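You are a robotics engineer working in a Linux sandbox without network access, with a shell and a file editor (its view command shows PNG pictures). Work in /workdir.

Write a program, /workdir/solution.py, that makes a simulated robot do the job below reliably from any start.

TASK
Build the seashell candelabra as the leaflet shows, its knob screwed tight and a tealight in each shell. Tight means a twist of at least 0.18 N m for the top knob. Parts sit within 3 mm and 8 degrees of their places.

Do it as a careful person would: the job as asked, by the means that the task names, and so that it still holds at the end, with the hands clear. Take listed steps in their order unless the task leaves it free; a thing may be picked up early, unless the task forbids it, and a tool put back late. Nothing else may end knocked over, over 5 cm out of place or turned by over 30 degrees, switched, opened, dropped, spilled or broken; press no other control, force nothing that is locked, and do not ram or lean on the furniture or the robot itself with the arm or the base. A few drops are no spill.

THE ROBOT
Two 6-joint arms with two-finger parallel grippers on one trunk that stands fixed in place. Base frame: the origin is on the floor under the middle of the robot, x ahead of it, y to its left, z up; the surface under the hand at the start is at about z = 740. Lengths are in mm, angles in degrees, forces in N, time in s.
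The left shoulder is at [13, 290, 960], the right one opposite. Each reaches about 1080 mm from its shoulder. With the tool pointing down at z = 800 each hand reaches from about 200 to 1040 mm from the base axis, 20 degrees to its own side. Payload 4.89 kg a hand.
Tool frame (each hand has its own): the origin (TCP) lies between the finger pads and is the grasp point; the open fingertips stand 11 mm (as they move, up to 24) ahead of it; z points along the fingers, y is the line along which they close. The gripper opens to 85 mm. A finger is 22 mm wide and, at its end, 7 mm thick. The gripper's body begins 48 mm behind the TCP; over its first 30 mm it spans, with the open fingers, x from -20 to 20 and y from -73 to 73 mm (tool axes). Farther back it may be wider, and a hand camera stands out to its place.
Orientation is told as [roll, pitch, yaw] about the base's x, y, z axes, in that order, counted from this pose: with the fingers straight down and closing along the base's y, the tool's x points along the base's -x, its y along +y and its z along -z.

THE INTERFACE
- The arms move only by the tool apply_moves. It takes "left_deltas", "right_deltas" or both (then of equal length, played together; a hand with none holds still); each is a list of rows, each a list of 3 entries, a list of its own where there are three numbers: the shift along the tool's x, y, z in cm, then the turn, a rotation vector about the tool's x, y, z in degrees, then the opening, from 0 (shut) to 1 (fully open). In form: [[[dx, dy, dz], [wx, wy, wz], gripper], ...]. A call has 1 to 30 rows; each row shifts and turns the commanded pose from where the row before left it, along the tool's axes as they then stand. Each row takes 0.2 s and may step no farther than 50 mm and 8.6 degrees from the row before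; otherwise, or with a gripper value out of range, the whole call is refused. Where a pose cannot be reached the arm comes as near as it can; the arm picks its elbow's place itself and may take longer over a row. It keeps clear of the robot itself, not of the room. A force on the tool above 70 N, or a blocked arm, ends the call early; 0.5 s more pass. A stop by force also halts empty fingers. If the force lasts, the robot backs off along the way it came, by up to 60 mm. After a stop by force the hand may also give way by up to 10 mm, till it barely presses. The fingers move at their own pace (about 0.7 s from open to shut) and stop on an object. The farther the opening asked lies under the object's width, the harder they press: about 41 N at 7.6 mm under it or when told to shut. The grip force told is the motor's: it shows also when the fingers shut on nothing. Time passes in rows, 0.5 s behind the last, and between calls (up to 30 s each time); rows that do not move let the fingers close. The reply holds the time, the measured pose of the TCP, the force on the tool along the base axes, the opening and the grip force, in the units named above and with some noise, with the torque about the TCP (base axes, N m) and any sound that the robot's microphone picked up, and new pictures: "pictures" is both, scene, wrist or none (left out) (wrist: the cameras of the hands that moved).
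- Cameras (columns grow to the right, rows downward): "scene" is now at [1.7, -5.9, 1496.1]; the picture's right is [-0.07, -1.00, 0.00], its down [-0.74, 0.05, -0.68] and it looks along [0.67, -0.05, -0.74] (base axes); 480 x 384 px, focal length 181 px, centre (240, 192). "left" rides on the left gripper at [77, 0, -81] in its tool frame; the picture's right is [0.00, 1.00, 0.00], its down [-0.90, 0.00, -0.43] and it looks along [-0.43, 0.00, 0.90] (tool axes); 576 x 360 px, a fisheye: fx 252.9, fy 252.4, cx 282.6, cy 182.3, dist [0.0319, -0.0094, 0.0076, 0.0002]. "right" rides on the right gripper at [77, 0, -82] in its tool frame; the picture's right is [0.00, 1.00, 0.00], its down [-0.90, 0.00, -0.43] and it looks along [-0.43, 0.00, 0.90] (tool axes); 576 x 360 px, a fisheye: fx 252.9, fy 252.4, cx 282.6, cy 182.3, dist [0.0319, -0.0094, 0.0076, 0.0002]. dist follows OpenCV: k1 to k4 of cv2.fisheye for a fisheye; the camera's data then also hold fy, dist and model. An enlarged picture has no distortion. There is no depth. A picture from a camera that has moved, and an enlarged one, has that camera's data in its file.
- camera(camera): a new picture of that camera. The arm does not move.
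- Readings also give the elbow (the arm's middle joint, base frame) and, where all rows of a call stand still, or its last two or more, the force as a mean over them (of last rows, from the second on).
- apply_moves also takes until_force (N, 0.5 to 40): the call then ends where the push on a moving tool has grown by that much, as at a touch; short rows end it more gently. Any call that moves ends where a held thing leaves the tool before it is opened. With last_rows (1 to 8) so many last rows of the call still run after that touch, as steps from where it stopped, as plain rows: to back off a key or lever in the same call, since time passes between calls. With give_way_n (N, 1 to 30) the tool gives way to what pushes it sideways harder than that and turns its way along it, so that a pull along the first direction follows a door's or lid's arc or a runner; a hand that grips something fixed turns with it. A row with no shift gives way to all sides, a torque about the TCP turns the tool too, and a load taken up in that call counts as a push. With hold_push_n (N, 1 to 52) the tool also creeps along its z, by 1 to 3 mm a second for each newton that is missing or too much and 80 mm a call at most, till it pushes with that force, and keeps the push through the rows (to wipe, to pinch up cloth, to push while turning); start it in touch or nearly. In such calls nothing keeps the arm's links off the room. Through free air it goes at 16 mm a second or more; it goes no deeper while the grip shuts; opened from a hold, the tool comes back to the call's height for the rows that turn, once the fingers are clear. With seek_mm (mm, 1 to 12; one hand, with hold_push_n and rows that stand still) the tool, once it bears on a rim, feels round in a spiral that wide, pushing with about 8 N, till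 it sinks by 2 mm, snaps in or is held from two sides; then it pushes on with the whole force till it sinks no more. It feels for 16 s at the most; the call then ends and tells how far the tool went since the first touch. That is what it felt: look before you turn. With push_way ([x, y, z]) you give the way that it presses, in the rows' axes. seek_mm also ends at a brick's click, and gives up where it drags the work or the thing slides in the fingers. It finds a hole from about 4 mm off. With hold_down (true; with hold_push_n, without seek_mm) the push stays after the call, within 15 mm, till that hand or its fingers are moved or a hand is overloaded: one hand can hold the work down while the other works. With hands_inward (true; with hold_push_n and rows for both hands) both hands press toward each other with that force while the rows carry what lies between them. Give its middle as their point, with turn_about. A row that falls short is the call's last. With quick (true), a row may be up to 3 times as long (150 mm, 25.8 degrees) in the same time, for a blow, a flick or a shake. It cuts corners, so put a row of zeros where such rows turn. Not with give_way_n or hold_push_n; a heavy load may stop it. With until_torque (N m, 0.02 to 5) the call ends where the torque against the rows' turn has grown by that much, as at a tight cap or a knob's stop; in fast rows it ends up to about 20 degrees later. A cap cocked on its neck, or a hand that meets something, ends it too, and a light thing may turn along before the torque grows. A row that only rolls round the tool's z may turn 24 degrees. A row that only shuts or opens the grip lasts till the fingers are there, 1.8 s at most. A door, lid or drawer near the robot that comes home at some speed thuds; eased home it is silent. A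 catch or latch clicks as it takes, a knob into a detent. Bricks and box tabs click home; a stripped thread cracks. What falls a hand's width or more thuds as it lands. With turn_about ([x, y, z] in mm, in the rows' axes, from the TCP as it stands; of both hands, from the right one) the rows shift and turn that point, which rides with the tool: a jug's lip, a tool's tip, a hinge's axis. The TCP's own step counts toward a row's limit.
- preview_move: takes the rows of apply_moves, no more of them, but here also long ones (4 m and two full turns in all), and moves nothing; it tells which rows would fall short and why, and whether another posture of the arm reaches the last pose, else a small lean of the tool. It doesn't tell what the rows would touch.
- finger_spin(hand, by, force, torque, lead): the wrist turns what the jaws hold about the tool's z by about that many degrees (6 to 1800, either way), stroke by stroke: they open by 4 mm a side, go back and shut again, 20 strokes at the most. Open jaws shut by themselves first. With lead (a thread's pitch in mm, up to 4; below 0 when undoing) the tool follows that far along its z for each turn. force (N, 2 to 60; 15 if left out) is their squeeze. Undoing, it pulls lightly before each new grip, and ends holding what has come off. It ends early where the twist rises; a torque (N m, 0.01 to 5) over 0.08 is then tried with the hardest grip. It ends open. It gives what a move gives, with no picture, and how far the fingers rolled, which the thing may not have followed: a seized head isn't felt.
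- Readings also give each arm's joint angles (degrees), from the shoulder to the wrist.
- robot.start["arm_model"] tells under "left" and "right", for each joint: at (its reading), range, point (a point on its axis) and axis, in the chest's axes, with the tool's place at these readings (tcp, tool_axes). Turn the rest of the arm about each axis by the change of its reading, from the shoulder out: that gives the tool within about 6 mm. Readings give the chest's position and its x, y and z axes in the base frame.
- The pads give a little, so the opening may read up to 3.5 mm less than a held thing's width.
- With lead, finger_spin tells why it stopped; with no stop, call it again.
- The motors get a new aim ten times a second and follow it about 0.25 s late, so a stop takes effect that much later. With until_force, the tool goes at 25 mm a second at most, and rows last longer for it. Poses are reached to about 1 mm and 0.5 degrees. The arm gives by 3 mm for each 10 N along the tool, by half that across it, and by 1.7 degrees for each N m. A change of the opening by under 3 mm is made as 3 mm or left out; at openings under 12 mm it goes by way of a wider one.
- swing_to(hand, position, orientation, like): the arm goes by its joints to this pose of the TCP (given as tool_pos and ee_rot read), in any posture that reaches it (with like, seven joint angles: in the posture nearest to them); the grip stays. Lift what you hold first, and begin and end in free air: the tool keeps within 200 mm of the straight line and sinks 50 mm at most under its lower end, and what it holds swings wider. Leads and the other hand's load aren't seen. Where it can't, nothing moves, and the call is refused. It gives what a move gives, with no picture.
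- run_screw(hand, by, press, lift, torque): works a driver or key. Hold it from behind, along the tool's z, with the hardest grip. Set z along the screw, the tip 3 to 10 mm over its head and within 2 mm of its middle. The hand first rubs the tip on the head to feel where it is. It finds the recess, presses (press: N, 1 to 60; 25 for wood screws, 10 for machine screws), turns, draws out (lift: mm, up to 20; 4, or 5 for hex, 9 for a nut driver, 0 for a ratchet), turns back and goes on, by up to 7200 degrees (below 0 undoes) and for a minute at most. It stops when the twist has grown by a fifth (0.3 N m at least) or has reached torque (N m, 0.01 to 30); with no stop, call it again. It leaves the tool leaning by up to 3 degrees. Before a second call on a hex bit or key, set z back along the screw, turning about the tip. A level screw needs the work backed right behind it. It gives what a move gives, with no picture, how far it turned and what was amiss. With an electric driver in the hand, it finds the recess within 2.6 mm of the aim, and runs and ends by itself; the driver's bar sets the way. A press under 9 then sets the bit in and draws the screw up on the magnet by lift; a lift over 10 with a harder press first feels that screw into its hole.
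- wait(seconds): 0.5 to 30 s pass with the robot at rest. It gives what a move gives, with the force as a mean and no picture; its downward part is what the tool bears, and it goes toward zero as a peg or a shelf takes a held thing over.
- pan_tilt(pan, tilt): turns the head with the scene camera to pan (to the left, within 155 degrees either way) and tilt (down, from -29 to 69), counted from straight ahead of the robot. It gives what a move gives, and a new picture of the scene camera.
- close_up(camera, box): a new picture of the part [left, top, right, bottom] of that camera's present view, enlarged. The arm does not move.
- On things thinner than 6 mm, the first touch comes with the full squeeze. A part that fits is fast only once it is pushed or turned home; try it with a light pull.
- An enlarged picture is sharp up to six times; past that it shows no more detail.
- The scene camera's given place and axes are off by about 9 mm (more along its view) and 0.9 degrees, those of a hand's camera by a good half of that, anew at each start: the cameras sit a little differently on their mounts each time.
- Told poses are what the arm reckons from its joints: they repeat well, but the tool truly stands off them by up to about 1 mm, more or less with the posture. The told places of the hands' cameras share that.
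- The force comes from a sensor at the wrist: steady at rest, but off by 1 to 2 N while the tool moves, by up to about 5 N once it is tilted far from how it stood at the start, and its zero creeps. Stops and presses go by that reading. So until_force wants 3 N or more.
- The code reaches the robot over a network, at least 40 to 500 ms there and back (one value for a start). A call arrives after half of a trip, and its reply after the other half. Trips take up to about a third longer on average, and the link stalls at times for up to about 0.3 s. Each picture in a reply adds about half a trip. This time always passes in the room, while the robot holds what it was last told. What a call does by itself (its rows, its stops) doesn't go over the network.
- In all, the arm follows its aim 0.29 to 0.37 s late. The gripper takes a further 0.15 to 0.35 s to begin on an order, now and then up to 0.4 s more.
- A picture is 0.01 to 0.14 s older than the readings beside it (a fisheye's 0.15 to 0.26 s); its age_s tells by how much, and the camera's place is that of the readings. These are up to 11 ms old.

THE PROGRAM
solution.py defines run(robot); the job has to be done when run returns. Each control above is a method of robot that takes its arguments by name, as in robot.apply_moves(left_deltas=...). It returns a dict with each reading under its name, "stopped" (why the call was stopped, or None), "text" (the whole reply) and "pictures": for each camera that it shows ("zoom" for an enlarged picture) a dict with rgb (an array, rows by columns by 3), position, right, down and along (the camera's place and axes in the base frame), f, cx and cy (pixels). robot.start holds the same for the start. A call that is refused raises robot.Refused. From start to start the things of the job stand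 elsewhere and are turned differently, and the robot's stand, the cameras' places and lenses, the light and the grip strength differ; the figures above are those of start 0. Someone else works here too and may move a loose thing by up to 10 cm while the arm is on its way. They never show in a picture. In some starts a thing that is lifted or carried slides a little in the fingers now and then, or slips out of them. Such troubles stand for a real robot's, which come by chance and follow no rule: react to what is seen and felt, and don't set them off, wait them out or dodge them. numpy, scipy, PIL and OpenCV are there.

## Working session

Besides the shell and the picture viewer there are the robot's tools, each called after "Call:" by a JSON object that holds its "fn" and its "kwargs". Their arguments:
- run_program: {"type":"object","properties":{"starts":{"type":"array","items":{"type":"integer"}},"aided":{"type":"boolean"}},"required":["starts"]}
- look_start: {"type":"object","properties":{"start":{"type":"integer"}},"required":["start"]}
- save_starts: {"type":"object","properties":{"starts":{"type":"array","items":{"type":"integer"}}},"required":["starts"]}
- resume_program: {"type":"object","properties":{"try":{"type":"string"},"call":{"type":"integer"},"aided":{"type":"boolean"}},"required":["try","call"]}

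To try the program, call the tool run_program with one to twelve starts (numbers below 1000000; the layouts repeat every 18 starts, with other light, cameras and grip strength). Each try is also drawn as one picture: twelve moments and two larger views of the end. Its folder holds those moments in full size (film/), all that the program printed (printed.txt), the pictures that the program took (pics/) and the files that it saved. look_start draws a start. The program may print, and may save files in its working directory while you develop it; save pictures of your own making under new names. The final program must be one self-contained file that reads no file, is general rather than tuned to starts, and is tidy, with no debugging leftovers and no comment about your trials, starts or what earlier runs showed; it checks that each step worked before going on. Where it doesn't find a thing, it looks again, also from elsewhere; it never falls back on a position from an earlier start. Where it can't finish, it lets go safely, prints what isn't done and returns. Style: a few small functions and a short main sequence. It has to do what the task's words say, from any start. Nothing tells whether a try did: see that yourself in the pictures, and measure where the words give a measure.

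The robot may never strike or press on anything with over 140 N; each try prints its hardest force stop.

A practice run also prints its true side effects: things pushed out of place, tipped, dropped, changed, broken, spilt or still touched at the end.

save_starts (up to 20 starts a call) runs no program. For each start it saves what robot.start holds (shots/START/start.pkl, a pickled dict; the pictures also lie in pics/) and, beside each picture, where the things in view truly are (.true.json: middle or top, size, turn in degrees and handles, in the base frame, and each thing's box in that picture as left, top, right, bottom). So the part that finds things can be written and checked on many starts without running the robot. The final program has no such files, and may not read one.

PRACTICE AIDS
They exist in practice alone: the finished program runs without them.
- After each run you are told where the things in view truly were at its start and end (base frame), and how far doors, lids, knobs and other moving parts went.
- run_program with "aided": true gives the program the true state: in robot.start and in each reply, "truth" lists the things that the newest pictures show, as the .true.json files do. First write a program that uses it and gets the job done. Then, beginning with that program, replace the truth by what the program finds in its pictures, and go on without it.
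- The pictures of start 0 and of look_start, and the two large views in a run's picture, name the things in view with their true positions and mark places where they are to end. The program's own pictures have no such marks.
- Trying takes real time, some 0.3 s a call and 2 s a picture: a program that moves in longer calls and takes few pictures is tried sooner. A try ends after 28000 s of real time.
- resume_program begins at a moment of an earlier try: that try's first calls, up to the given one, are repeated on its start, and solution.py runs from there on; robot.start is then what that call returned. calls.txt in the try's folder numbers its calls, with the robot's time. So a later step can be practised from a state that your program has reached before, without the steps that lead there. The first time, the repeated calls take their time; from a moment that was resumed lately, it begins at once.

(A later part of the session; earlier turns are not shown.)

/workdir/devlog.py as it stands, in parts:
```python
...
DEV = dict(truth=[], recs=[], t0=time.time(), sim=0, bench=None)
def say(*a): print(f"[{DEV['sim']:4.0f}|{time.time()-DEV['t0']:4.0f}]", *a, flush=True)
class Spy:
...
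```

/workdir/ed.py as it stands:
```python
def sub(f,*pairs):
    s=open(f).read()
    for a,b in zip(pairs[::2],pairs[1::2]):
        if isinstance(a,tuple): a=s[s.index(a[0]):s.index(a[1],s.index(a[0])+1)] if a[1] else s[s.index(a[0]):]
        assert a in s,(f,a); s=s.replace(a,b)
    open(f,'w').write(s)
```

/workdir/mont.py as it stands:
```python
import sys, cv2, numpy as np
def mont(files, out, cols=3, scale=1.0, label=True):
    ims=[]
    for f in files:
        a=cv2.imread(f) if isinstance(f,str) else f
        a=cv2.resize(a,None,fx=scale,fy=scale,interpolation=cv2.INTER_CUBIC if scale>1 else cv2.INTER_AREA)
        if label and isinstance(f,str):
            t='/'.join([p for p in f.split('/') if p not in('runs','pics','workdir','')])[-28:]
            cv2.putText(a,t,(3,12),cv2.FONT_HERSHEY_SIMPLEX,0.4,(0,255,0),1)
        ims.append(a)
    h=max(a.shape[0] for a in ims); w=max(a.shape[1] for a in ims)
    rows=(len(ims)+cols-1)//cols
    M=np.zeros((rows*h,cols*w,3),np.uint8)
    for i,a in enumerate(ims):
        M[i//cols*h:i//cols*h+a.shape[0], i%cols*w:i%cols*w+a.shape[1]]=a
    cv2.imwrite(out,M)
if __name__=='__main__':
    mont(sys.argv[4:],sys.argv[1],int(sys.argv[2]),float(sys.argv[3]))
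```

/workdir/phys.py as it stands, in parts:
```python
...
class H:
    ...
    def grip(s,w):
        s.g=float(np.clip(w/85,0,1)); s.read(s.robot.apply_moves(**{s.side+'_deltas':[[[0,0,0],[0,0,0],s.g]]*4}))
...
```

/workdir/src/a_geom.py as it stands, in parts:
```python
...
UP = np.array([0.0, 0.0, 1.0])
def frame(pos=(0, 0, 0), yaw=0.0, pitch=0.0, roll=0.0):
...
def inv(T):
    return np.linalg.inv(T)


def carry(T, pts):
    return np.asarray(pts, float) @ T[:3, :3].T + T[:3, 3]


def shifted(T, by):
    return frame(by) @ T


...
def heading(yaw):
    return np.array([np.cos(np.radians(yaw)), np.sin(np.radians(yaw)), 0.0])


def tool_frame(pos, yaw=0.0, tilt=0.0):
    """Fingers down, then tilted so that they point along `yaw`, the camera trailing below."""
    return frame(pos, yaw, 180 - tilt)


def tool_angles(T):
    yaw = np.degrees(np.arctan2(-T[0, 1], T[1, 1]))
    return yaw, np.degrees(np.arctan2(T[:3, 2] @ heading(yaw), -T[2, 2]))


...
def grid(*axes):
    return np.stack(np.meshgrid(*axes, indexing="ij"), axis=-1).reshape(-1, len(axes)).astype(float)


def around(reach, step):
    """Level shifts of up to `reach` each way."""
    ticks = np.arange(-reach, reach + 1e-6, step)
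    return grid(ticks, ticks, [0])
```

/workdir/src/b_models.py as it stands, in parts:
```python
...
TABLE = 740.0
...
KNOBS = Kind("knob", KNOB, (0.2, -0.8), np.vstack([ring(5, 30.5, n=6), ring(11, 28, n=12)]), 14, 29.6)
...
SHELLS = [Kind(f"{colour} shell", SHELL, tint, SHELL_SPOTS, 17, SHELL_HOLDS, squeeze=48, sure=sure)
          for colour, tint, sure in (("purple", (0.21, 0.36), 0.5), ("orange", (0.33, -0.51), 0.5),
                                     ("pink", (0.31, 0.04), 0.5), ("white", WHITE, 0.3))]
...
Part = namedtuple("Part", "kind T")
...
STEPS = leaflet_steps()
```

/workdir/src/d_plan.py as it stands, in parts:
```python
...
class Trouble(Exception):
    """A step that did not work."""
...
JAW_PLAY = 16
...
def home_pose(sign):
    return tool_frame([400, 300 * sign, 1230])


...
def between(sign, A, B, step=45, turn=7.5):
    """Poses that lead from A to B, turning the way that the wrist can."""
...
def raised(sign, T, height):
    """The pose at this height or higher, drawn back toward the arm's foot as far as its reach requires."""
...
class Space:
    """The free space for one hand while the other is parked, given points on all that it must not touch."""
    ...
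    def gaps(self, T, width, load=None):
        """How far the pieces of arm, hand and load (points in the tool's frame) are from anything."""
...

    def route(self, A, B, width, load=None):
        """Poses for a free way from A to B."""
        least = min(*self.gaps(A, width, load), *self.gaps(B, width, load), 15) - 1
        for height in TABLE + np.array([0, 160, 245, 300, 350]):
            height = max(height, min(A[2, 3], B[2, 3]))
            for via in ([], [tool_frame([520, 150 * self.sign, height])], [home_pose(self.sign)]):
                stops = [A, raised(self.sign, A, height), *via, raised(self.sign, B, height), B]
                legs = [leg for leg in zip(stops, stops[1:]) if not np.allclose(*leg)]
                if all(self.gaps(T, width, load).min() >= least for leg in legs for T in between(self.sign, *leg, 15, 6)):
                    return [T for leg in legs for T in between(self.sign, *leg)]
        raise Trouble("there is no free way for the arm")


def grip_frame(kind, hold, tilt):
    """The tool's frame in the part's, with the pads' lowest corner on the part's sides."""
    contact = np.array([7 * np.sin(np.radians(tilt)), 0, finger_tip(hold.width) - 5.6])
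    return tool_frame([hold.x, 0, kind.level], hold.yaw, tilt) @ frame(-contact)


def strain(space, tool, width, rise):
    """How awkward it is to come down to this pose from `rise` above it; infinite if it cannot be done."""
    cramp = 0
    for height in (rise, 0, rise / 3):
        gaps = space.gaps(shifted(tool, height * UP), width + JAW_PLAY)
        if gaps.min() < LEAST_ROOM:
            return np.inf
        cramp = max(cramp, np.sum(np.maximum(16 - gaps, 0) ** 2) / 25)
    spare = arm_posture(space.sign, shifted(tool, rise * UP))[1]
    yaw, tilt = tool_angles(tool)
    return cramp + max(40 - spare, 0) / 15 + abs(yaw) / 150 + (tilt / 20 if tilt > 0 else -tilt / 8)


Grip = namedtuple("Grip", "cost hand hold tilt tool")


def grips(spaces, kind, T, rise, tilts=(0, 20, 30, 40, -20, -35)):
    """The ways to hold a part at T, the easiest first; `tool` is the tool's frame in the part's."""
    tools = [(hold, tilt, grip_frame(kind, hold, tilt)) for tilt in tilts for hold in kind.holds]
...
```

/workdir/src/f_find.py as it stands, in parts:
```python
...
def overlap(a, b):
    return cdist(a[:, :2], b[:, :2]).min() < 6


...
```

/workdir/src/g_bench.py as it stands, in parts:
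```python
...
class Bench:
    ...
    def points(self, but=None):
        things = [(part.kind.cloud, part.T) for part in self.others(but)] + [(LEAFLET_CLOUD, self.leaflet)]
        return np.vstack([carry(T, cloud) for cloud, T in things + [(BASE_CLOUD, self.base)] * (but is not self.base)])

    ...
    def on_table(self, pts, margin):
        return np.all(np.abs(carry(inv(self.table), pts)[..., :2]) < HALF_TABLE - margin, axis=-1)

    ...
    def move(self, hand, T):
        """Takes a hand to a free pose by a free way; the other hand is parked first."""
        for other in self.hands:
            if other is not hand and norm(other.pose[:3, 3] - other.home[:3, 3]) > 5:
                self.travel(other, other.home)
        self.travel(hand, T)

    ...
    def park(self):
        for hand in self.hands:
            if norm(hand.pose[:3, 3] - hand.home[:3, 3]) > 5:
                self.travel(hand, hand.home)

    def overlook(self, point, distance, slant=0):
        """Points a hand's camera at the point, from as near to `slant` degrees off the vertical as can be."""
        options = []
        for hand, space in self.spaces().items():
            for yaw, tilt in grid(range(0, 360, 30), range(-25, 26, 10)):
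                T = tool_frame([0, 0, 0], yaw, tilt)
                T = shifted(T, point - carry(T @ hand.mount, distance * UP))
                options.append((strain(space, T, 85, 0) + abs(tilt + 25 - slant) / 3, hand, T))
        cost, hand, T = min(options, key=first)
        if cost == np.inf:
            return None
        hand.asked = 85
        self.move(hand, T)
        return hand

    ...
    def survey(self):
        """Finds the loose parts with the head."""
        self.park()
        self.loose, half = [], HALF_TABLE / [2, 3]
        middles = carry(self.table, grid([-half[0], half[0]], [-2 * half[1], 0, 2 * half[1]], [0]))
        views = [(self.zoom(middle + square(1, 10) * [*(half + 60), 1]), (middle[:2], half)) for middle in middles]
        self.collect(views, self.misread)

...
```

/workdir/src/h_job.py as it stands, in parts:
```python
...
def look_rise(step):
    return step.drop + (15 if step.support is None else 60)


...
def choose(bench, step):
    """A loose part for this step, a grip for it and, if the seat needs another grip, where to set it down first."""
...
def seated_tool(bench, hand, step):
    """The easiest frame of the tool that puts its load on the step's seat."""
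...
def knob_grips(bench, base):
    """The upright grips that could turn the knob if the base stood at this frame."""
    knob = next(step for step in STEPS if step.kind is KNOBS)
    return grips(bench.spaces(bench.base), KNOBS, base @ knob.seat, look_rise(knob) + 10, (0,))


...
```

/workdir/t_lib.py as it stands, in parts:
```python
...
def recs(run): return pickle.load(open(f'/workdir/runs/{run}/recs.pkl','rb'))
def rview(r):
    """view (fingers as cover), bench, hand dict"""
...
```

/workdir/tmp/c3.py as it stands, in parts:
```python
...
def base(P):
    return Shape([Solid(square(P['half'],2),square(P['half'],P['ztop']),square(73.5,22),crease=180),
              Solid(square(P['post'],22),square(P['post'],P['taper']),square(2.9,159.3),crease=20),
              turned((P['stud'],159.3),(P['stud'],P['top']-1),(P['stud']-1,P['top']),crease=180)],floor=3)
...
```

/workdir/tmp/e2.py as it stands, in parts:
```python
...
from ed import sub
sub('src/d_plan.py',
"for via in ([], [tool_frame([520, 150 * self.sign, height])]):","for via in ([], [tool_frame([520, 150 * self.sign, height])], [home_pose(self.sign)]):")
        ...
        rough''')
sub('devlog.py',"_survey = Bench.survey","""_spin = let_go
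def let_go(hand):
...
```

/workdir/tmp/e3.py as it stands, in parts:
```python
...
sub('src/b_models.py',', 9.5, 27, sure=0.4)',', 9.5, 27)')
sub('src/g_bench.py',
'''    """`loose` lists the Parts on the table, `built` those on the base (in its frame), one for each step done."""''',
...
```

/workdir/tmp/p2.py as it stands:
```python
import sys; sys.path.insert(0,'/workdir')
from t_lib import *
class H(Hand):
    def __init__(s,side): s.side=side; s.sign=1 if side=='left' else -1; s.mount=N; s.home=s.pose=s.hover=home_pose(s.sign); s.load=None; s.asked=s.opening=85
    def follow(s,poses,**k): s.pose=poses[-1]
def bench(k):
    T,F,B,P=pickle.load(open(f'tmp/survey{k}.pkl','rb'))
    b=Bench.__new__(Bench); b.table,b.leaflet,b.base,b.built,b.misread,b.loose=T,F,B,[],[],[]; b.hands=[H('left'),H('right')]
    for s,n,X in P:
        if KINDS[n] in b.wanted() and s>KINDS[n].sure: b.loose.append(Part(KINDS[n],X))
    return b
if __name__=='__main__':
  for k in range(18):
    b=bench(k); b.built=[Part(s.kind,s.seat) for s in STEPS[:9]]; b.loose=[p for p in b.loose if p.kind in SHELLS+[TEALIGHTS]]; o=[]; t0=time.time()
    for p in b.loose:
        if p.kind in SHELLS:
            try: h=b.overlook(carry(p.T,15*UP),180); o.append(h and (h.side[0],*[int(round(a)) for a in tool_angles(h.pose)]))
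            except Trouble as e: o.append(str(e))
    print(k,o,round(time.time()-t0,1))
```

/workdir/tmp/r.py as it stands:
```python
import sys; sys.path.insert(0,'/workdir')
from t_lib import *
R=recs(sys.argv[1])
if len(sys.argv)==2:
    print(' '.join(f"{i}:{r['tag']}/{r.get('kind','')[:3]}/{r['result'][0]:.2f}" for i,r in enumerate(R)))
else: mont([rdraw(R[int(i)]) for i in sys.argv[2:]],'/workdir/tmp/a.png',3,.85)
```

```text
start 13: the program ran to its end; ended at 1075 s after 370 calls; force stops 0; side effects: none; picture: runs/018_start13/film.png
truly, at the start (base frame, mm): candelabra base middle [807.0, -14.0, 826.0], turned 75.0 degrees; spacer bead middle [745.0, 195.0, 750.0], turned -129.0 degrees; driftwood arm middle [642.0, 139.0, 751.0], turned -79.0 degrees; shell dish middle [813.0, -205.0, 750.0], turned -92.0 degrees; tealight middle [1011.0, -291.0, 748.0], turned 10.0 degrees; spacer bead middle [879.0, 340.0, 750.0], turned 75.0 degrees; driftwood arm middle [605.0, 317.0, 751.0], turned -161.0 degrees; shell dish middle [713.0, -225.0, 750.0], turned -132.0 degrees; tealight middle [876.0, -498.0, 748.0], turned -20.0 degrees; spacer bead middle [821.0, 500.0, 750.0], turned -115.0 degrees; driftwood arm middle [827.0, 353.0, 751.0], turned -89.0 degrees; shell dish middle [1041.0, -398.0, 750.0], turned 51.0 degrees; tealight middle [628.0, -40.0, 748.0], turned -112.0 degrees; spacer bead middle [718.0, 424.0, 750.0], turned -4.0 degrees; driftwood arm middle [881.0, 226.0, 751.0], turned -96.0 degrees; shell dish middle [821.0, -344.0, 750.0], turned 1.0 degrees
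truly, at the end (base frame, mm): candelabra base middle [807.0, -14.0, 826.0], turned 75.0 degrees; spacer bead middle [807.0, -14.0, 807.0], turned -129.0 degrees; driftwood arm middle [795.0, -55.0, 828.0], turned -105.0 degrees; shell dish middle [723.0, 8.0, 807.0], turned 166.0 degrees; tealight middle [829.0, 67.0, 923.0], turned -51.0 degrees; driftwood arm middle [767.0, -3.0, 793.0], turned 165.0 degrees; shell dish middle [783.0, -98.0, 842.0], turned -107.0 degrees; tealight middle [886.0, -37.0, 888.0], turned 69.0 degrees; spacer bead middle [807.0, -14.0, 842.0], turned 124.0 degrees; driftwood arm middle [818.0, 26.0, 898.0], turned 74.0 degrees; shell dish middle [890.0, -38.0, 877.0], turned -15.0 degrees; tealight middle [726.0, 7.0, 818.0], turned -127.0 degrees; spacer bead middle [806.0, -14.0, 772.0], turned -19.0 degrees; driftwood arm middle [847.0, -26.0, 863.0], turned -15.0 degrees; shell dish middle [830.0, 69.0, 912.0], turned 74.0 degrees; tealight middle [784.0, -95.0, 853.0], turned -20.0 degrees
0.72>0.74 SLID d [0.3 1.  0.2] pitch 0.1 | err [-0.2  0.7 -0.1] yaw 1 tilt 0
[ 928|1483]   locate arm 0.74 d [0. 0. 0.] 0.0 | err [-0.2  0.4  0. ] yaw 1 tilt 0
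[ 936|1497]   ease side [0.  0.2] 0.2!
[ 940|1503]   locate white shell 0.72 d [ 0.4 -0.4  0. ] -0.5 | err [0.1 0.7 0. ] yaw 0 tilt 0
[ 940|1506] step 13 tealight at [627.8 -39.3] left (0, 0) tilt 0 cost 0.0 
[ 950|1514]   locate tealight 0.78 d [ 1.  -1.1  0. ] 0.0 | err [ 0.8 -0.4  0. ] yaw 112 tilt 0
[ 960|1523]   took, opening 37.7
[ 962|1526]   load 0.68>0.71  d [ 1.  -0.3 -0.5] pitch -2.9 | err [ 0.3 -0.4  0.1] yaw 112 tilt 0
[ 962|1526]   locate purple shell 0.68 d [ 1.3 -0.9  0. ] 0.2 | err [-0.  -1.3  0. ] yaw -1 tilt 0
[ 970|1537]   ease side [-0.1 -0.2] 0.2!
[ 974|1544]   locate tealight 0.75 d [ 0.9 -1.3  0. ] -0.0 | err [ 0.6 -1.3  0. ] yaw -68 tilt 0
[ 974|1545] step 14 tealight at [ 702.2 -393.7] right (0, 345) tilt 20 cost 1.1 
[ 983|1552]   locate tealight 0.70 d [2.6 0.7 0. ] 0.0 | err [-171.2  105.     0. ] yaw 20 tilt 0
[ 993|1561]   took, opening 37.2
[ 996|1566]   load 0.60>0.62  d [ 2.   0.5 -1. ] pitch -2.7 | err [  57.2 -103.1  103.3] yaw 157 tilt 0
[ 996|1566]   locate orange shell 0.81 d [0.7 1.  0. ] -1.6 | err [-0.   0.3  0. ] yaw 0 tilt 0
[1004|1577]   ease side [ 0.5 -0.1] 0.3!
[1008|1584]   locate tealight 0.72 d [0.7 0.6 0. ] 0.0 | err [  58.4 -101.4   35. ] yaw 20 tilt 0
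[1008|1584] step 15 tealight at [ 876.  -500.1] right (0, 270) tilt 30 cost 2.5 
[1013|1588]   locate tealight 0.71 d [0.3 2.  0. ] 0.0 | err [ 0.2 -0.1  0. ] yaw 20 tilt 0
[1024|1597]   took, opening 37.7
[1027|1602]   load 0.53>0.55  d [ 0.3 -0.   0.1] pitch -0.1 | err [ 0.1  0.8 -0.2] yaw 21 tilt 0
[1027|1602]   locate pink shell 0.88 d [-1.1  0.1  0. ] -0.1 | err [-0.5  0.9  0. ] yaw -0 tilt 0
[1035|1613]   ease side [0.3 0.1] 0.6!
[1039|1619]   locate tealight 0.69 d [-0.1  0.3  0. ] 0.0 | err [0.7 0.9 0. ] yaw -84 tilt 1
[1039|1619] step 16 tealight at [1012.6 -292.7] right (0, 60) tilt 20 cost 3.7 
[1043|1623]   locate tealight 0.69 d [-1.2  2.6  0. ] -0.0 | err [0.4 0.9 0. ] yaw -10 tilt 0
[1053|1631]   took, opening 37.7
[1059|1639]   load 0.56>0.59  d [-0.   0.   1.2] pitch -3.0 | err [ 0.4  0.1 -0.3] yaw -9 tilt 0
[1059|1639]   locate white shell 0.85 d [ 0.5 -0.3  0. ] -0.5 | err [0.1 0.8 0. ] yaw 0 tilt 0
[1066|1650]   ease side [-0.3 -0.2] 0.3!
[1071|1655]   locate tealight 0.78 d [ 0.3 -0.1  0. ] 0.0 | err [0.7 0.  0. ] yaw 125 tilt 0
The candelabra is built.
[1075|1659] END built 17

start 14: the program ran to its end; ended at 787 s after 278 calls; force stops 0; side effects: none; picture: runs/018_start14/film.png
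truly, at the start (base frame, mm): candelabra base middle [783.0, -1.0, 826.0], turned -91.0 degrees; spacer bead middle [737.0, 235.0, 750.0], turned 50.0 degrees; driftwood arm middle [931.0, 383.0, 751.0], turned -3.0 degrees; shell dish middle [799.0, -153.0, 750.0], turned 20.0 degrees; tealight middle [545.0, -223.0, 748.0], turned -106.0 degrees; spacer bead middle [695.0, 298.0, 750.0], turned 50.0 degrees; driftwood arm middle [564.0, 134.0, 751.0], turned 159.0 degrees; shell dish middle [538.0, -20.0, 750.0], turned -134.0 degrees; tealight middle [666.0, -103.0, 748.0], turned 135.0 degrees; spacer bead middle [547.0, 258.0, 750.0], turned 147.0 degrees; driftwood arm middle [709.0, 393.0, 751.0], turned 42.0 degrees; shell dish middle [963.0, -314.0, 750.0], turned 116.0 degrees; tealight middle [871.0, -366.0, 748.0], turned -66.0 degrees; spacer bead middle [857.0, 290.0, 750.0], turned 21.0 degrees; driftwood arm middle [933.0, 489.0, 751.0], turned 15.0 degrees; shell dish middle [735.0, -337.0, 750.0], turned -98.0 degrees
truly, at the end (base frame, mm): candelabra base middle [783.0, -1.0, 826.0], turned -91.0 degrees; spacer bead middle [783.0, -1.0, 877.0], turned 48.0 degrees; driftwood arm middle [825.0, -1.0, 863.0], turned 1.0 degrees; shell dish middle [696.0, 0.0, 807.0], turned 178.0 degrees; tealight middle [545.0, -223.0, 748.0], turned -106.0 degrees; spacer bead middle [783.0, 0.0, 842.0], turned 124.0 degrees; driftwood arm middle [741.0, 0.0, 793.0], turned 179.0 degrees; shell dish middle [783.0, -88.0, 842.0], turned -91.0 degrees; tealight middle [666.0, -103.0, 748.0], turned 135.0 degrees; spacer bead middle [783.0, -1.0, 807.0], turned 145.0 degrees; driftwood arm middle [783.0, -43.0, 828.0], turned -90.0 degrees; shell dish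 middle [963.0, -314.0, 750.0], turned 116.0 degrees; tealight middle [871.0, -366.0, 748.0], turned -66.0 degrees; driftwood arm middle [784.0, 41.0, 898.0], turned 89.0 degrees; shell dish middle [735.0, -337.0, 750.0], turned -98.0 degrees; tealight middle [912.0, -433.0, 748.0], turned 158.0 degrees
2]   locate purple shell 0.82 d [-0.7 -1.4  0. ] 49.6 | err [0.7 0.2 0. ] yaw -0 tilt 0
[ 626|1112] step 9 purple shell at [ 797.  -153.8] right (0, 140) tilt 20 cost 6.2 
[ 637|1120]   locate purple shell 0.85 d [0.  0.2 0. ] 0.3 | err [0.7 0.4 0. ] yaw -0 tilt 0
[ 648|1127]   took, opening 56.4
[ 657|1137]   load 0.66>0.68 SLID d [ 0.6 -0.5 -0.1] pitch -0.5 | err [ 1.1 -1.1 -0.5] yaw 0 tilt 0
[ 657|1137]   locate arm 0.58 d [1.  0.1 0. ] 0.0 | err [0.2 0.3 0. ] yaw 0 tilt 0
[ 668|1154]   ease side [ 1. -1.] 4.6! 5.6[2,-2,2] 5.1[1,-1,3] 0.7[1,-1,-1]!
[ 672|1158]   locate purple shell 0.71 d [ 1.8 -0.5  0. ] -0.9 | err [1.7 0.4 0. ] yaw 1 tilt 0
[ 680|1164]   locate orange shell 0.85 d [-1.2  0.5  0. ] -3.9 | err [0.6 0.1 0. ] yaw 0 tilt 0
[ 680|1165] step 10 orange shell at [540.5 -17.9] right (0, 180) tilt 0 cost 0.3 
[ 689|1170]   locate orange shell 0.80 d [0.9 0.1 0. ] 0.3 | err [1.5 0.2 0. ] yaw 0 tilt 0
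[ 700|1178]   took, opening 56.4
[ 702|1181]   load 0.72>0.74 SLID d [ 0.   0.9 -0.6] pitch -0.9 | err [ 0.3  0.8 -1.3] yaw -1 tilt 0
[ 702|1181]   locate arm 0.73 d [ 1.7 -1.1  0. ] -0.0 | err [ 1.  -0.8  0. ] yaw -1 tilt 0
[ 719|1214]   ease side [0. 2.] 5.7[0,1,0]! 5.5[0,1,2] 5.5[0,2,2] 3.3[0,1,-1]! 3.5[0,3,1] 2.7 -0.9!
[ 723|1218]   locate orange shell 0.77 d [0.5 1.3 0. ] 0.1 | err [1.1 0.2 0. ] yaw 0 tilt 0
fitting the pink shell: there is no free way for the arm
[ 727|1227]   base 0.67 d [1.2 0.1] 0.1 | err [0.5 0.7 0. ] yaw 1 tilt 0
[ 727|1236] survey: missing []
fitting the pink shell: there is no free way for the arm
[ 727|1245]   base 0.67 d [1.2 0.1] -0.0 | err [0.5 0.7 0. ] yaw 1 tilt 0
[ 727|1253] survey: missing []
fitting the pink shell: there is no free way for the arm
[ 727|1261]   base 0.67 d [1.2 0.1] -0.0 | err [0.5 0.8 0. ] yaw 1 tilt 0
[ 727|1269] survey: missing []
fitting the pink shell: there is no free way for the arm
[ 727|1279]   base 0.67 d [1.2 0.1] 0.0 | err [0.5 0.8 0. ] yaw 1 tilt 0
[ 727|1287] survey: missing []
fitting the pink shell: there is no free way for the arm
[ 727|1296]   base 0.67 d [1.2 0.1] 0.0 | err [0.5 0.7 0. ] yaw 1 tilt 0
[ 727|1307] survey: missing []
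fitting the pink shell: there is no free way for the arm
[ 727|1318]   base 0.67 d [1.2 0.1] -0.0 | err [0.5 0.7 0. ] yaw 1 tilt 0
[ 727|1331] survey: missing []
fitting the pink shell: there is no free way for the arm
fitting the pink shell failed. Not fitted: pink shell, white shell, tealight, tealight, tealight, tealight.
[ 727|1331] END built 11
```

```bash
cd /workdir
python3 - <<'E'
from ed import sub
sub('devlog.py','''def say(*a): print(f"[{DEV['sim']:4.0f}|{time.time()-DEV['t0']:4.0f}]", *a, flush=True)''',
'''_print, LOG = print, open('log.txt', 'w')
def say(*a): _print(f"[{DEV['sim']:4.0f}|{time.time()-DEV['t0']:4.0f}]", *a, flush=True, file=LOG)
def print(*a): say('##', *a); _print(str(*a)[:110])''')
E
for k in 0 3 5 6 7 8 9 10 11 12 13 14; do echo "== $k"; grep -E "^[a-z]|left the tool|NOT SEATED|missing \['" runs/018_start$k/printed.txt | uniq | head -5 | cut -c1-150; done
cat > tmp/r2.py <<'E'
import sys; sys.path.insert(0,'/workdir'); sys.path.insert(0,'/workdir/tmp')
from p2 import *
def frombench(r):
    v,b,h=rview(r); b.misread=[]; b.hands=[H('left'),H('right')]
    for x,y in zip(b.hands,r['hands']): x.mount=y['mount']
    return b
def explain(sp,A,B,width,load=None):
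    print('A',A[:3,3],np.round(tool_angles(A)),sp.gaps(A,width,load).round()); print('B',B[:3,3],np.round(tool_angles(B)),sp.gaps(B,width,load).round())
    for height in TABLE+np.array([0,160,245,300,350]):
        height=max(height,min(A[2,3],B[2,3])); stops=[A,raised(sp.sign,A,height),raised(sp.sign,B,height),B]; o=[]
        for leg in zip(stops,stops[1:]):
            g=[(sp.gaps(T,width,load),T) for T in between(sp.sign,*leg,15,6)]; w,T=min(g,key=lambda x:x[0].min()); o.append(f'{w.min():.0f}#{w.argmin()}/{len(w)}')
        print(height,o)
if __name__=='__main__':
  orig=Space.route
  def route(s,A,B,w,l=None):
    try: return orig(s,A,B,w,l)
    except Trouble: print('sign',s.sign); explain(s,A,B,w,l); raise
  Space.route=route
  for k,i in ((7,2),(14,2),(11,3)):
    R=[r for r in recs(f'018_start{k}') if r['tag']=='locate' and r['kind']==SHELLS[i-1].name][-1]; b=frombench(R); print('start',k)
    p=[p for p in b.loose if p.kind is SHELLS[i]][0]
    try: b.overlook(carry(p.T,15*UP),180); print('ok')
    except Trouble: pass
  b=frombench(recs('018_start9')[-2]); b.loose.append(Part(KNOBS,frame([772,-16,740]))) if KNOBS not in [p.kind for p in b.loose] else 0
  print('start 9'); part,grip,spot=choose(b,STEPS[8])
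  try: grip.hand.asked=46; b.move(grip.hand,shifted(part.T@grip.tool,70*UP))
  except Trouble: pass
E
python3 tmp/r2.py
```

```text
== 0
fitting the white shell: it does not lie where it was seen
fitting the white shell: it lies out of reach
fitting the white shell failed. Not fitted: white shell, tealight, tealight, tealight, tealight.
== 3
== 5
fitting the bead: the fingers did not close on it
[ 553| 890]    ! apply_moves stopped in row 26 (left hand): the held thing left the tool; the commanded pose is now the measured one 
fitting the knob: the left hand did not arrive: stopped in row 26 (left hand): the held thing left the tool; the commanded pose is now the measured on
[ 582| 934]    ! apply_moves stopped in row 5 (left hand): the held thing left the tool; the commanded pose is now the measured one 
fitting the knob: the left hand was stopped on its way up: stopped in row 5 (left hand): the held thing left the tool; the commanded pose is now the m
== 6
fitting the tealight: there is no free way for the arm
fitting the tealight failed. Not fitted: tealight.
clearing the hands: there is no free way for the arm
clearing the hands failed.
== 7
fitting the pink shell: there is no free way for the arm
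fitting the pink shell failed. Not fitted: pink shell, white shell, tealight, tealight, tealight, tealight.
== 8
fitting the white shell: it does not lie where it was seen
fitting the white shell: it lies out of reach
fitting the white shell failed. Not fitted: white shell, tealight, tealight, tealight, tealight.
== 9
fitting the bead: the fingers did not close on it
fitting the knob: there is no free way for the arm
[ 556| 972] survey: missing ['knob']
fitting the knob: there is no free way for the arm
[ 573| 995] survey: missing ['knob']
== 10
[ 494| 780]   NOT SEATED
fitting the arm: it does not sit in its place
[ 499| 813] survey: missing ['arm']
== 11
measuring the cameras: the hand's camera does not show the base where it was
[ 477| 776]   NOT SEATED
fitting the arm: it does not sit in its place
fitting the arm: it does not lie where it was seen
[ 511| 855] survey: missing ['arm']
== 12
fitting the arm: the fingers did not close on it
== 13
fitting the arm: the right hand did not arrive: stopped in row 10 (right hand): the force on the tool changed by as much as was asked; the commanded p
[ 411| 701]   NOT SEATED
fitting the arm: it does not sit in its place
[ 416| 728] survey: missing ['arm']
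== 14
fitting the pink shell: there is no free way for the arm
fitting the pink shell failed. Not fitted: pink shell, white shell, tealight, tealight, tealight, tealight.
start 7
sign -1
A [ 400. -300. 1230.] [-0.  0.] [ 78. 516. 192. 525. 422. 428. 544.]
B [ 890.36 -319.15  818.46] [150. -25.] [102. 115. 109.  34. 432. 619.  82.  52.  33.   7.  29.  76.]
818.4581333141758 ['78#0/7', '0#9/12', '7#9/12']
900.0 ['78#0/7', '4#9/12', '0#9/12']
985.0 ['78#0/7', '32#8/12', '0#9/12']
1040.0 ['78#0/7', '34#3/12', '0#9/12']
1090.0 ['78#0/7', '34#3/12', '0#9/12']
start 14
sign -1
A [ 400. -300. 1230.] [-0.  0.] [ 80. 667. 193. 676. 422. 428. 657.]
B [ 950.96 -294.1   831.65] [120. -15.] [116. 148. 128. 114. 431. 650.  74.  62.  36.  17.  30.  97.]
831.6509841462669 ['80#0/7', '13#9/12', '17#9/12']
900.0 ['80#0/7', '15#9/12', '10#9/12']
985.0 ['80#0/7', '44#9/12', '10#9/12']
1040.0 ['80#0/7', '80#0/7', '10#9/12']
1090.0 ['80#0/7', '79#0/7', '10#9/12']
start 11
sign -1
A [ 400. -300. 1230.] [-0.  0.] [ 80. 664. 194. 673. 422. 428. 638.]
B [ 707.34 -116.84  827.74] [-30. -25.] [145. 269. 118. 290. 394. 450. 177.  21.  16.  39.  67.  71.]
827.7426874816905 ['80#0/7', '2#7/12', '16#8/12']
900.0 ['80#0/7', '45#7/12', '11#7/12']
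985.0 ['80#0/7', '84#0/7', '11#7/12']
1040.0 ['80#0/7', '84#0/7', '11#7/12']
1090.0 ['80#0/7', '85#0/7', '11#7/12']
start 9
```

```bash
cd /workdir && for k in 5 9 12; do echo "== $k"; grep -m1 -B2 -A5 "did not close" runs/018_start$k/printed.txt | cut -c1-150; done; echo == 13;  grep -m1 -B2 -A5 "in row 10" runs/018_start13/printed.txt | cut -c1-150; for k in 10 11 13; do echo "== $k"; grep -m1 -B2 -A6 "NOT SEATED" runs/018_start$k/printed.txt | cut -c1-150; done; echo == 5; grep -A32 -m1 "step 7" runs/018_start5/printed.txt | cut -c1-170
```

```text
== 5
[ 264| 468] step 4 bead at [1018.7  385.9] left (0, 0) tilt 40 cost 2.0 
[ 271| 475]   locate bead 0.73 d [-0.7 -1.   0. ] 0.0 | err [ 0.  -0.1  0. ] yaw 5 tilt 0
fitting the bead: the fingers did not close on it
[ 289| 495]   base 0.67 d [-6.  -3.8] -5.9 | err [-0.7 -0.1  0. ] yaw 0 tilt 0
[ 289| 517] survey: missing []
[ 289| 518] step 4 bead at [866.7 166.9] left (0, 345) tilt 40 cost 2.1 
[ 316| 537]   locate bead 0.73 d [-1.2  0.4  0. ] -0.0 | err [-1.5  0.3  0. ] yaw 118 tilt 0
[ 326| 549]   took, opening 28.4
== 9
[ 345| 642] step 4 bead at [538.9 107.3] left (0, 15) tilt 40 cost 2.1 
[ 352| 648]   locate bead 0.79 d [-1.   0.7  0. ] -0.0 | err [-0.1  0.1  0. ] yaw -163 tilt 0
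fitting the bead: the fingers did not close on it
[ 368| 666]   base 0.70 d [ 7.3 -0. ] 0.0 | err [ 0.  -0.9  0. ] yaw 0 tilt 0
[ 368| 686] survey: missing []
[ 368| 687] step 4 bead at [548.3 186.3] left (0, 0) tilt 40 cost 2.0 
[ 392| 705]   locate bead 0.77 d [-0.2  1.6  0. ] -0.0 | err [-0.9 -0.   0. ] yaw -161 tilt 0
[ 402| 715]   took, opening 28.3
== 12
[ 321| 553] step 5 arm at [514.5 145.6] right (-7, 0) tilt 0 cost 0.2 
[ 330| 563]   locate arm 0.67 d [-0.1 -0.4  0. ] 0.6 | err [0.4 0.2 0. ] yaw -0 tilt 0
fitting the arm: the fingers did not close on it
[ 347| 581]   base 0.69 d [-0.4 -0.2] 0.0 | err [-0.9  0.4  0. ] yaw 0 tilt 0
[ 347| 605] survey: missing []
[ 347| 605] step 5 arm at [584.5 170.6] right (-7, 0) tilt 0 cost 0.1 
[ 376| 625]   locate arm 0.72 d [ 0.  -0.5  0. ] -0.0 | err [0.5 0.1 0. ] yaw -0 tilt 0
[ 386| 634]   took, opening 16.0
== 13
[ 210| 402] step 3 arm at [641.6 139.1] right (-7, 180) tilt 20 cost 1.7 
[ 219| 412]   locate arm 0.67 d [ 0.2 -0.6  0. ] 1.1 | err [-0.3 -0.5  0. ] yaw 0 tilt 0
fitting the arm: the right hand did not arrive: stopped in row 10 (right hand): the force on the tool changed by as much as was asked; the commanded p
[ 232| 429]   base 0.68 d [ 4.1 -2.1] -0.0 | err [-0.4  0.1  0. ] yaw -0 tilt 0
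[ 232| 453] survey: missing []
[ 232| 453] step 3 arm at [670.6 199.1] right (-7, 180) tilt 20 cost 1.7 
[ 261| 473]   locate arm 0.73 d [ 0.5 -0.5  0. ] 0.4 | err [ 0.1 -0.3  0. ] yaw -1 tilt 0
[ 272| 483]   took, opening 16.1
== 10
[ 489| 768]   ease side [ 0.  -0.1] 2.3 -1.4[0,0,1]!
[ 494| 780]   locate arm 0.50 d [-1.3 -7.   0. ] 0.3 | err [-2.  -6.9 14. ] yaw 0 tilt 10
[ 494| 780]   NOT SEATED
fitting the arm: it does not sit in its place
[ 499| 790]   base 0.59 d [ 0.6 -1.1] 0.1 | err [-0.9  1.   0. ] yaw -0 tilt 0
[ 499| 813] survey: missing ['arm']
[ 526| 830]   locate arm 0.49 d [-2.   0.3  0. ] 5.0 | err [-2.9  0.9 14. ] yaw 5 tilt 10
[ 526| 830] step 8 knob at [ 853.5 -184.5] right (0, 0) tilt 0 cost 0.0 
[ 536| 838]   locate knob 0.77 d [ 0.3 -0.4  0. ] 0.0 
== 11
[ 473| 768]   ease side [0.1 0.3] 3.1 -0.2[0,0,1]!
[ 477| 776]   locate arm 0.53 d [-2.4 -6.4  0. ] -0.2 | err [-2.8 -7.4 13. ] yaw -0 tilt 8
[ 477| 776]   NOT SEATED
fitting the arm: it does not sit in its place
[ 480| 784]   base 0.62 d [ 1.9 -2.2] 0.3 | err [-1.5  0.3  0. ] yaw 0 tilt 0
[ 480| 807] survey: missing []
[ 480| 807] step 7 arm at [901.7  90.4] left (-7, 0) tilt 0 cost 2.6 
[ 506| 827]   locate arm 0.07 d [12.7 12.8  0. ] -3.9 | err [ 161.4   88.3 -110. ] yaw 94 tilt 1
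fitting the arm: it does not lie where it was seen
== 13
[ 407| 695]   ease side [-2.9  1.3] 51.8! 51.9[-3,1,1] 50.5 43.5[-2,1,1]! 43.4[-2,1,2] 42.4[-1,1,1] 41.8! 40.5 38.7 3.2 -0.6[0,0,5]!
[ 411| 701]   locate arm 0.56 d [-6.4  2.   0. ] 0.2 | err [-3.3  0.2  5. ] yaw 0 tilt 3
[ 411| 701]   NOT SEATED
fitting the arm: it does not sit in its place
[ 416| 708]   base 0.62 d [-0.6 -1.9] 0.0 | err [-1.   0.2  0. ] yaw -0 tilt 0
[ 416| 728] survey: missing ['arm']
[ 441| 746]   locate arm 0.53 d [0.8 0.  0. ] -0.6 | err [-0.2  0.2  5. ] yaw -1 tilt 3
[ 441| 746] step 6 bead at [879.4 340.9] left (0, 0) tilt 0 cost 0.0 
[ 450| 755]   locate bead 0.77 d [-0.3 -1.2  0. ] 0.0 | err [ 0.1 -0.3  0. ] yaw -75 tilt 0
== 5
[ 457| 770] step 7 arm at [1008.3  224.7] left (-7, 180) tilt 30 cost 4.1 
[ 460| 774]   locate arm 0.60 d [-1.   0.3  0. ] -0.3 | err [-0.7 -0.   0. ] yaw -0 tilt 0
[ 471| 787]   took, opening 16.0
[ 480| 802]   load 0.72>0.72 SLID d [0.1 0.9 0.2] pitch -0.1 | err [0.1 0.9 0.8] yaw 0 tilt 0
[ 480| 803]   base 0.68 d [ 0.1 -1.7] -0.0 | err [-0.3 -1.4  0. ] yaw 0 tilt 0
[ 492| 821]   ease side [-0.5  1.1] 4.7 -0.1[-1,0,2]!
[ 495| 828]   locate arm 0.53 d [1.  4.4 0. ] 0.0 | err [ 1.   3.3 13. ] yaw 0 tilt 8
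[ 495| 829] step 8 knob at [ 814.7 -258.7] right (0, 0) tilt 0 cost 0.0 restage [ 540. -160.]
[ 504| 837]   locate knob 0.78 d [0.6 0.6 0. ] 0.0 
[ 515| 848]   took, opening 29.5
[ 524| 860]   ease side [0.3 0.1] 3.3 0.2[1,0,2]!
[ 524| 860]   knob at 0.19963795349633529
[ 529| 865] step 8 knob at [ 540. -160.] left (0, 0) tilt 0 cost 0.0 
[ 536| 872]   locate knob 0.70 d [0.7 0.7 0. ] -0.0 
[ 547| 882]   took, opening 29.5
[ 553| 890]    ! apply_moves stopped in row 26 (left hand): the held thing left the tool; the commanded pose is now the measured one 
fitting the knob: the left hand did not arrive: stopped in row 26 (left hand): the held thing left the tool; the commanded pose is now the measured one
[ 557| 900]   base 0.59 d [-2.2 -0.3] 0.2 | err [-0.8 -0.6  0. ] yaw 0 tilt 0
[ 557| 912] survey: missing []
[ 557| 912] step 8 knob at [529.3 209.7] left (0, 0) tilt 0 cost 0.0 
[ 572| 924]   locate knob 0.80 d [ 1.4 -0.2  0. ] 0.0 
[ 582| 934]    ! apply_moves stopped in row 5 (left hand): the held thing left the tool; the commanded pose is now the measured one 
fitting the knob: the left hand was stopped on its way up: stopped in row 5 (left hand): the held thing left the tool; the commanded pose is now the measured one
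[ 586| 946]   base 0.59 d [-2.1 -0.3] -0.0 | err [-0.8 -0.6  0. ] yaw 0 tilt 0
[ 586| 958] survey: missing []
[ 586| 959] step 8 knob at [522.7 257.7] left (0, 0) tilt 0 cost 0.0 
[ 601| 968]   locate knob 0.63 d [ 2.  -0.7  0. ] 0.0 
[ 612| 977]   took, opening 30.1
[ 618| 983]   load 0.56>0.64  d [ 2.3 -0.2  1.1] pitch -9.0 
[ 618| 984]   base 0.73 d [0.6 1. ] -0.1 | err [-0.2  0.4  0. ] yaw 0 tilt 0
[ 632|1019]   ease side [-0.2  0.1] 4.4[0,1,1]! 4.4[0,1,4] 4.4[0,1,6] 4.4[-3,2,8] 4.4[0,-1,8] 4.4[-1,-1,12]
[ 635|1024]   load 0.53>0.55  d [ 1.9 -0.2  2.3] pitch -9.0 
[ 635|1024]   base 0.73 d [0.3 0.9] -0.1 | err [-0.3  0.7  0. ] yaw 0 tilt 0
```

```bash
cd /workdir && python3 tmp/r.py 018_start5 | tr ' ' '\n' | grep -E "kno" | tr '\n' ' '; grep -E "knob|left the" runs/018_start5/printed.txt | grep -v ^fitting | cut -c1-100 | tail -22
```

```text
38:locate/kno/0.78 39:locate/kno/0.70 41:locate/kno/0.80 43:locate/kno/0.63 57:locate/kno/0.64 71:locate/kno/0.63 85:locate/kno/0.63 87:locate/kno/0.50 [ 504| 837]   locate knob 0.78 d [0.6 0.6 0. ] 0.0 
[ 524| 860]   knob at 0.19963795349633529
[ 529| 865] step 8 knob at [ 540. -160.] left (0, 0) tilt 0 cost 0.0 
[ 536| 872]   locate knob 0.70 d [0.7 0.7 0. ] -0.0 
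[ 553| 890]    ! apply_moves stopped in row 26 (left hand): the held thing left the tool; the comman
[ 557| 912] step 8 knob at [529.3 209.7] left (0, 0) tilt 0 cost 0.0 
[ 572| 924]   locate knob 0.80 d [ 1.4 -0.2  0. ] 0.0 
[ 582| 934]    ! apply_moves stopped in row 5 (left hand): the held thing left the tool; the command
[ 586| 959] step 8 knob at [522.7 257.7] left (0, 0) tilt 0 cost 0.0 
[ 601| 968]   locate knob 0.63 d [ 2.  -0.7  0. ] 0.0 
[ 742|1282]   knob at 0.9010976622628277
[ 750|1304] step 8 knob at [581.1  39.7] left (0, 0) tilt 0 cost 0.0 
[ 766|1312]   locate knob 0.64 d [3.7 1.  0. ] -0.0 
[ 912|1633]   knob at 2.547818854022239
[ 920|1654] step 8 knob at [580.3  37.5] left (0, 0) tilt 0 cost 0.0 
[ 936|1662]   locate knob 0.63 d [2.4 0.5 0. ] -0.0 
[1077|1961]   knob at 4.27807971591119
[1085|1984] step 8 knob at [580.5  38.7] left (0, 0) tilt 0 cost 0.0 
[1102|1992]   locate knob 0.63 d [2.3 0.3 0. ] -0.0 
[1112|1999]    ! apply_moves stopped in row 5 (left hand): the held thing left the tool; the command
[1116|2019] step 8 knob at [559.3  65.7] left (0, 0) tilt 0 cost 0.0 
[1133|2027]   locate knob 0.50 d [ 5.9 -1.9  0. ] -0.0 
```

```bash
cd /workdir && python3 tmp/r.py 018_start5 41 43 44 46 57 87
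```

```text
(no output)
```

View /workdir/tmp/a.png

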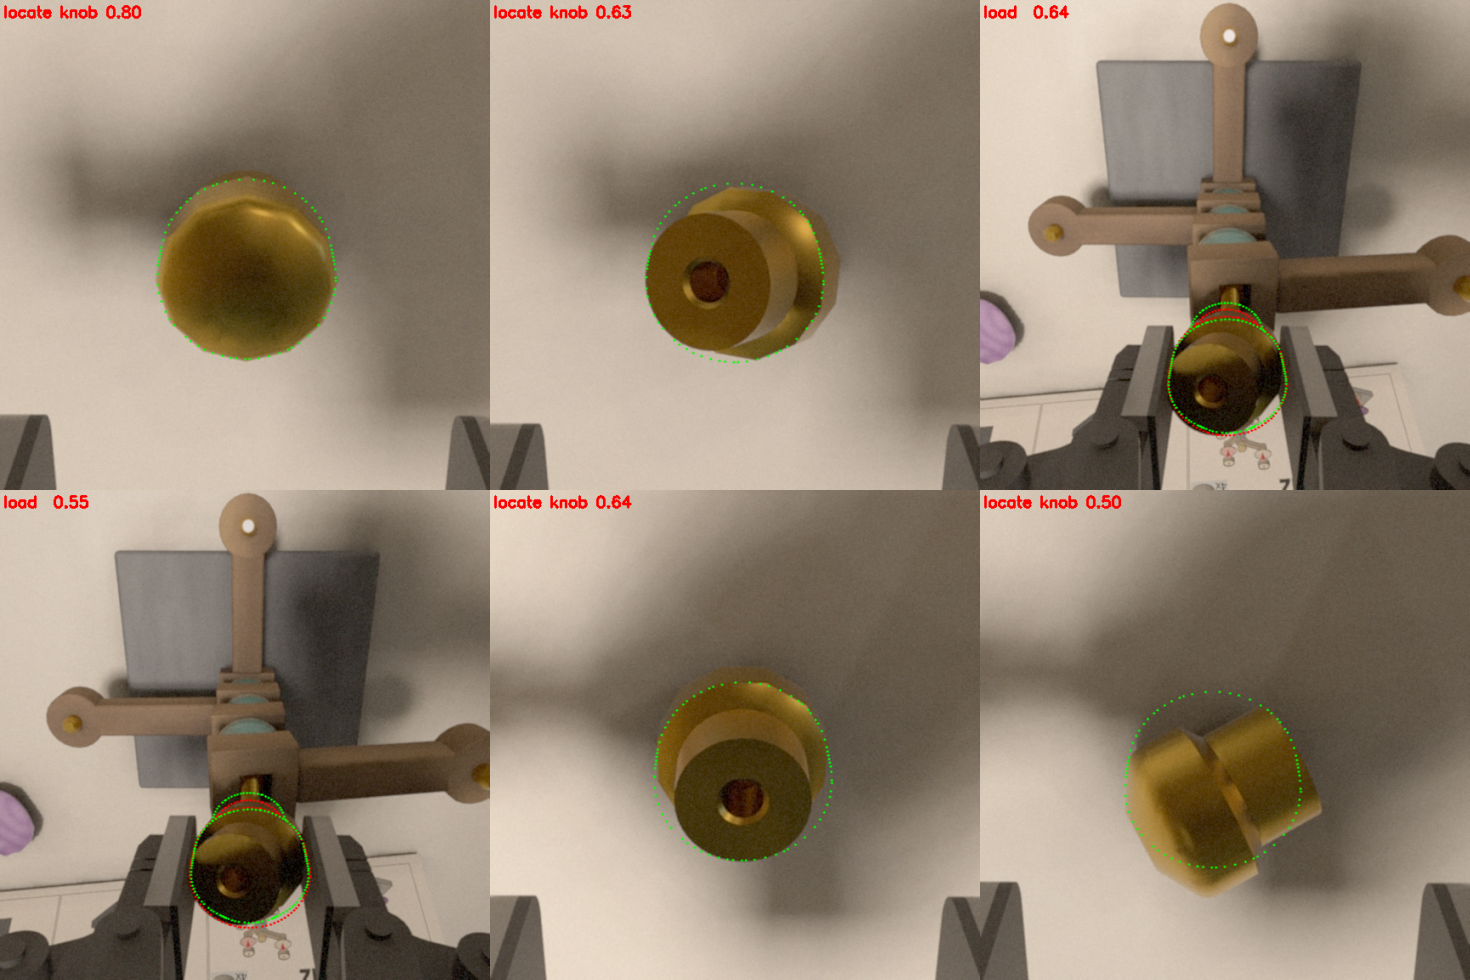

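```bash
cd /workdir
cat > tmp/e4.py <<'E'
import sys; sys.path.insert(0,'/workdir')
from ed import sub
sub('src/d_plan.py',('    def route(','def grip_frame'),'''    def route(self, A, B, width, load=None):
        """Poses for a free way from A to B: up, over and down where there is room for that."""
        ends = min(*self.gaps(A, width, load), *self.gaps(B, width, load))

        def free(A, B, least):
            return all(self.gaps(T, width, load).min() >= min(least, ends - 1) for T in between(self.sign, A, B, 12, 5))

        for height in np.maximum(TABLE + np.array([0, 160, 245, 300, 350]), min(A[2, 3], B[2, 3])):
            for via in ([], [tool_frame([520, 150 * self.sign, height])], [home_pose(self.sign)]):
                stops = [A, raised(self.sign, A, height), *via, raised(self.sign, B, height), B]
                legs = [leg for leg in zip(stops, stops[1:]) if not np.allclose(*leg)]
                if all(free(*leg, 14) for leg in legs):
                    return [T for leg in legs for T in between(self.sign, *leg)]
        stops = wander(A, B, lambda A, B: free(A, B, 9))
        return [T for A, B in zip(stops, stops[1:]) for T in between(self.sign, A, B, 25, 5) + [B]]


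def wander(A, B, free):
    """Poses that free legs lead through from A to B, found by growing random branches from both."""
    chance, trees = np.random.default_rng(0), ([[A]], [[B]])
    for k in range(3000):
        tree, other = trees[k % 2], trees[1 - k % 2]
        path = tree[int(len(tree) * chance.random() ** 0.5)]
        step = chance.normal([0, 0, 40, 0, 0], [70, 70, 50, 30, 12]) * chance.uniform(0.2, 1)
        T = tool_frame(path[-1][:3, 3] + step[:3], *(tool_angles(path[-1]) + step[3:]))
        if T[2, 3] < TABLE + 500 and free(path[-1], T):
            tree.append(path + [T])
            rest = other[int(len(other) * chance.random() ** 0.5)]
            if free(T, rest[-1]):
                stops = (tree[-1] + rest[::-1])[::1 - 2 * (k % 2)]
                while (cut := next((i for i in range(len(stops) - 2) if free(stops[i], stops[i + 2])), None)) is not None:
                    del stops[cut + 1]
                return stops
    raise Trouble("there is no free way for the arm")


''')
sub('src/g_bench.py','options.append((strain(space, T, 85, 0) +','options.append((strain(space, T, 85 - JAW_PLAY, 60) +')
E
python3 tmp/e4.py; python3 --version
cat > tmp/p3.py <<'E'
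import sys; sys.path.insert(0,'/workdir'); sys.path.insert(0,'/workdir/tmp')
import t_lib
from p2 import *
stat=[]
ow=t_lib.wander
def w(A,B,f):
    t0=time.time(); r=ow(A,B,f); stat.append(f'W{len(r)}/{time.time()-t0:.0f}s'); return r
t_lib.wander=w
def dry(b,n0=0):
    for step in STEPS[n0:]:
        try:
            for _ in range(3):
                for p in b.loose:
                    if p.kind is step.kind and p.kind in SHELLS: assert b.overlook(carry(p.T,15*UP),180)
                part,grip,spot=choose(b,step); h=grip.hand; h.asked=h.opening=grip.hold.width+16; h.grip=grip
                if grip.cost>10: stat.append(f'c{len(b.built)}:{grip.cost:.0f}')
                b.move(h,shifted(part.T@grip.tool,70*UP)); h.load=Part(part.kind,inv(grip.tool)); b.loose=[p for p in b.loose if p is not part]; h.asked=h.opening=grip.hold.width
                if spot is None: break
                b.move(h,shifted(spot@grip.tool,70*UP)); h.load=None; h.asked=grip.hold.width+16; b.loose.append(Part(part.kind,spot)); stat.append(f'r{len(b.built)}')
            b.move(h,shifted(seated_tool(b,h,step),look_rise(step)*UP)); h.load=None; h.asked=grip.hold.width+16
            b.built.append(Part(step.kind,step.seat))
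        except (Trouble,AssertionError) as e: stat.append(f'FAIL {len(b.built)} {step.kind.name} {e}'); return
    b.park()
if __name__=='__main__':
  for a in sys.argv[1:]:
    k,seed=(list(map(int,a.split(':')))+[0])[:2]
    b=bench(k); stat.clear(); t0=time.time()
    if seed:
        rng=np.random.default_rng(seed+k*100)
        for _ in range(200):
            T=shifted(b.base,rng.uniform(60,100)*heading(rng.uniform(0,360)))
            if not overlap(carry(T,around(81,6)),b.points(b.base)) and b.on_table(carry(T,around(75,75)),5).all(): b.base=T; break
    if not knob_grips(b,b.base):
        o=[(l+g.cost,T) for l,wy in grid([42,80,120],range(120,241,30)) for T in [shifted(b.base,l*heading(wy))] if not overlap(carry(T,around(81,6)),b.points(b.base)) for g in knob_grips(b,T)[:1]]
        stat.append(f'shift{min(o,key=first)[0]:.0f}' if o else 'NOSHIFT')
        if o: b.base=min(o,key=first)[1]
    dry(b); print(a,b.base[:2,3].round(),' '.join(stat),f'{time.time()-t0:.0f}s',flush=True)
E
(python3 tmp/p3.py 0 1 2 3 4 5 6 7 8 > tmp/o1.txt & python3 tmp/p3.py 9 10 11 12 13 14 15 16 17 > tmp/o2.txt; wait); cat tmp/o1.txt tmp/o2.txt
```

```text
Python 3.13.15
0 [656.   6.] r9 13s
1 [678. -26.]  13s
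2 [553. -87.]  13s
3 [824.  32.] shift43 r10 r11 12s
4 [ 616. -110.]  14s
5 [835.  29.] r8 9s
6 [635. -25.] W3/0s W3/0s 12s
7 [394. -36.] W3/0s W3/0s 14s
8 [605. -13.]  13s
9 [654. -16.] W3/0s 15s
10 [726. -73.] c9:11 10s
11 [790.  55.] c7:54 r7 12s
12 [ 742. -121.]  10s
13 [807. -14.]  10s
14 [783.  -1.] r9 12s
15 [ 582. -100.] W3/0s 12s
16 [462. -15.] W3/0s W2/1s 14s
17 [744. -27.] r12 13s
```

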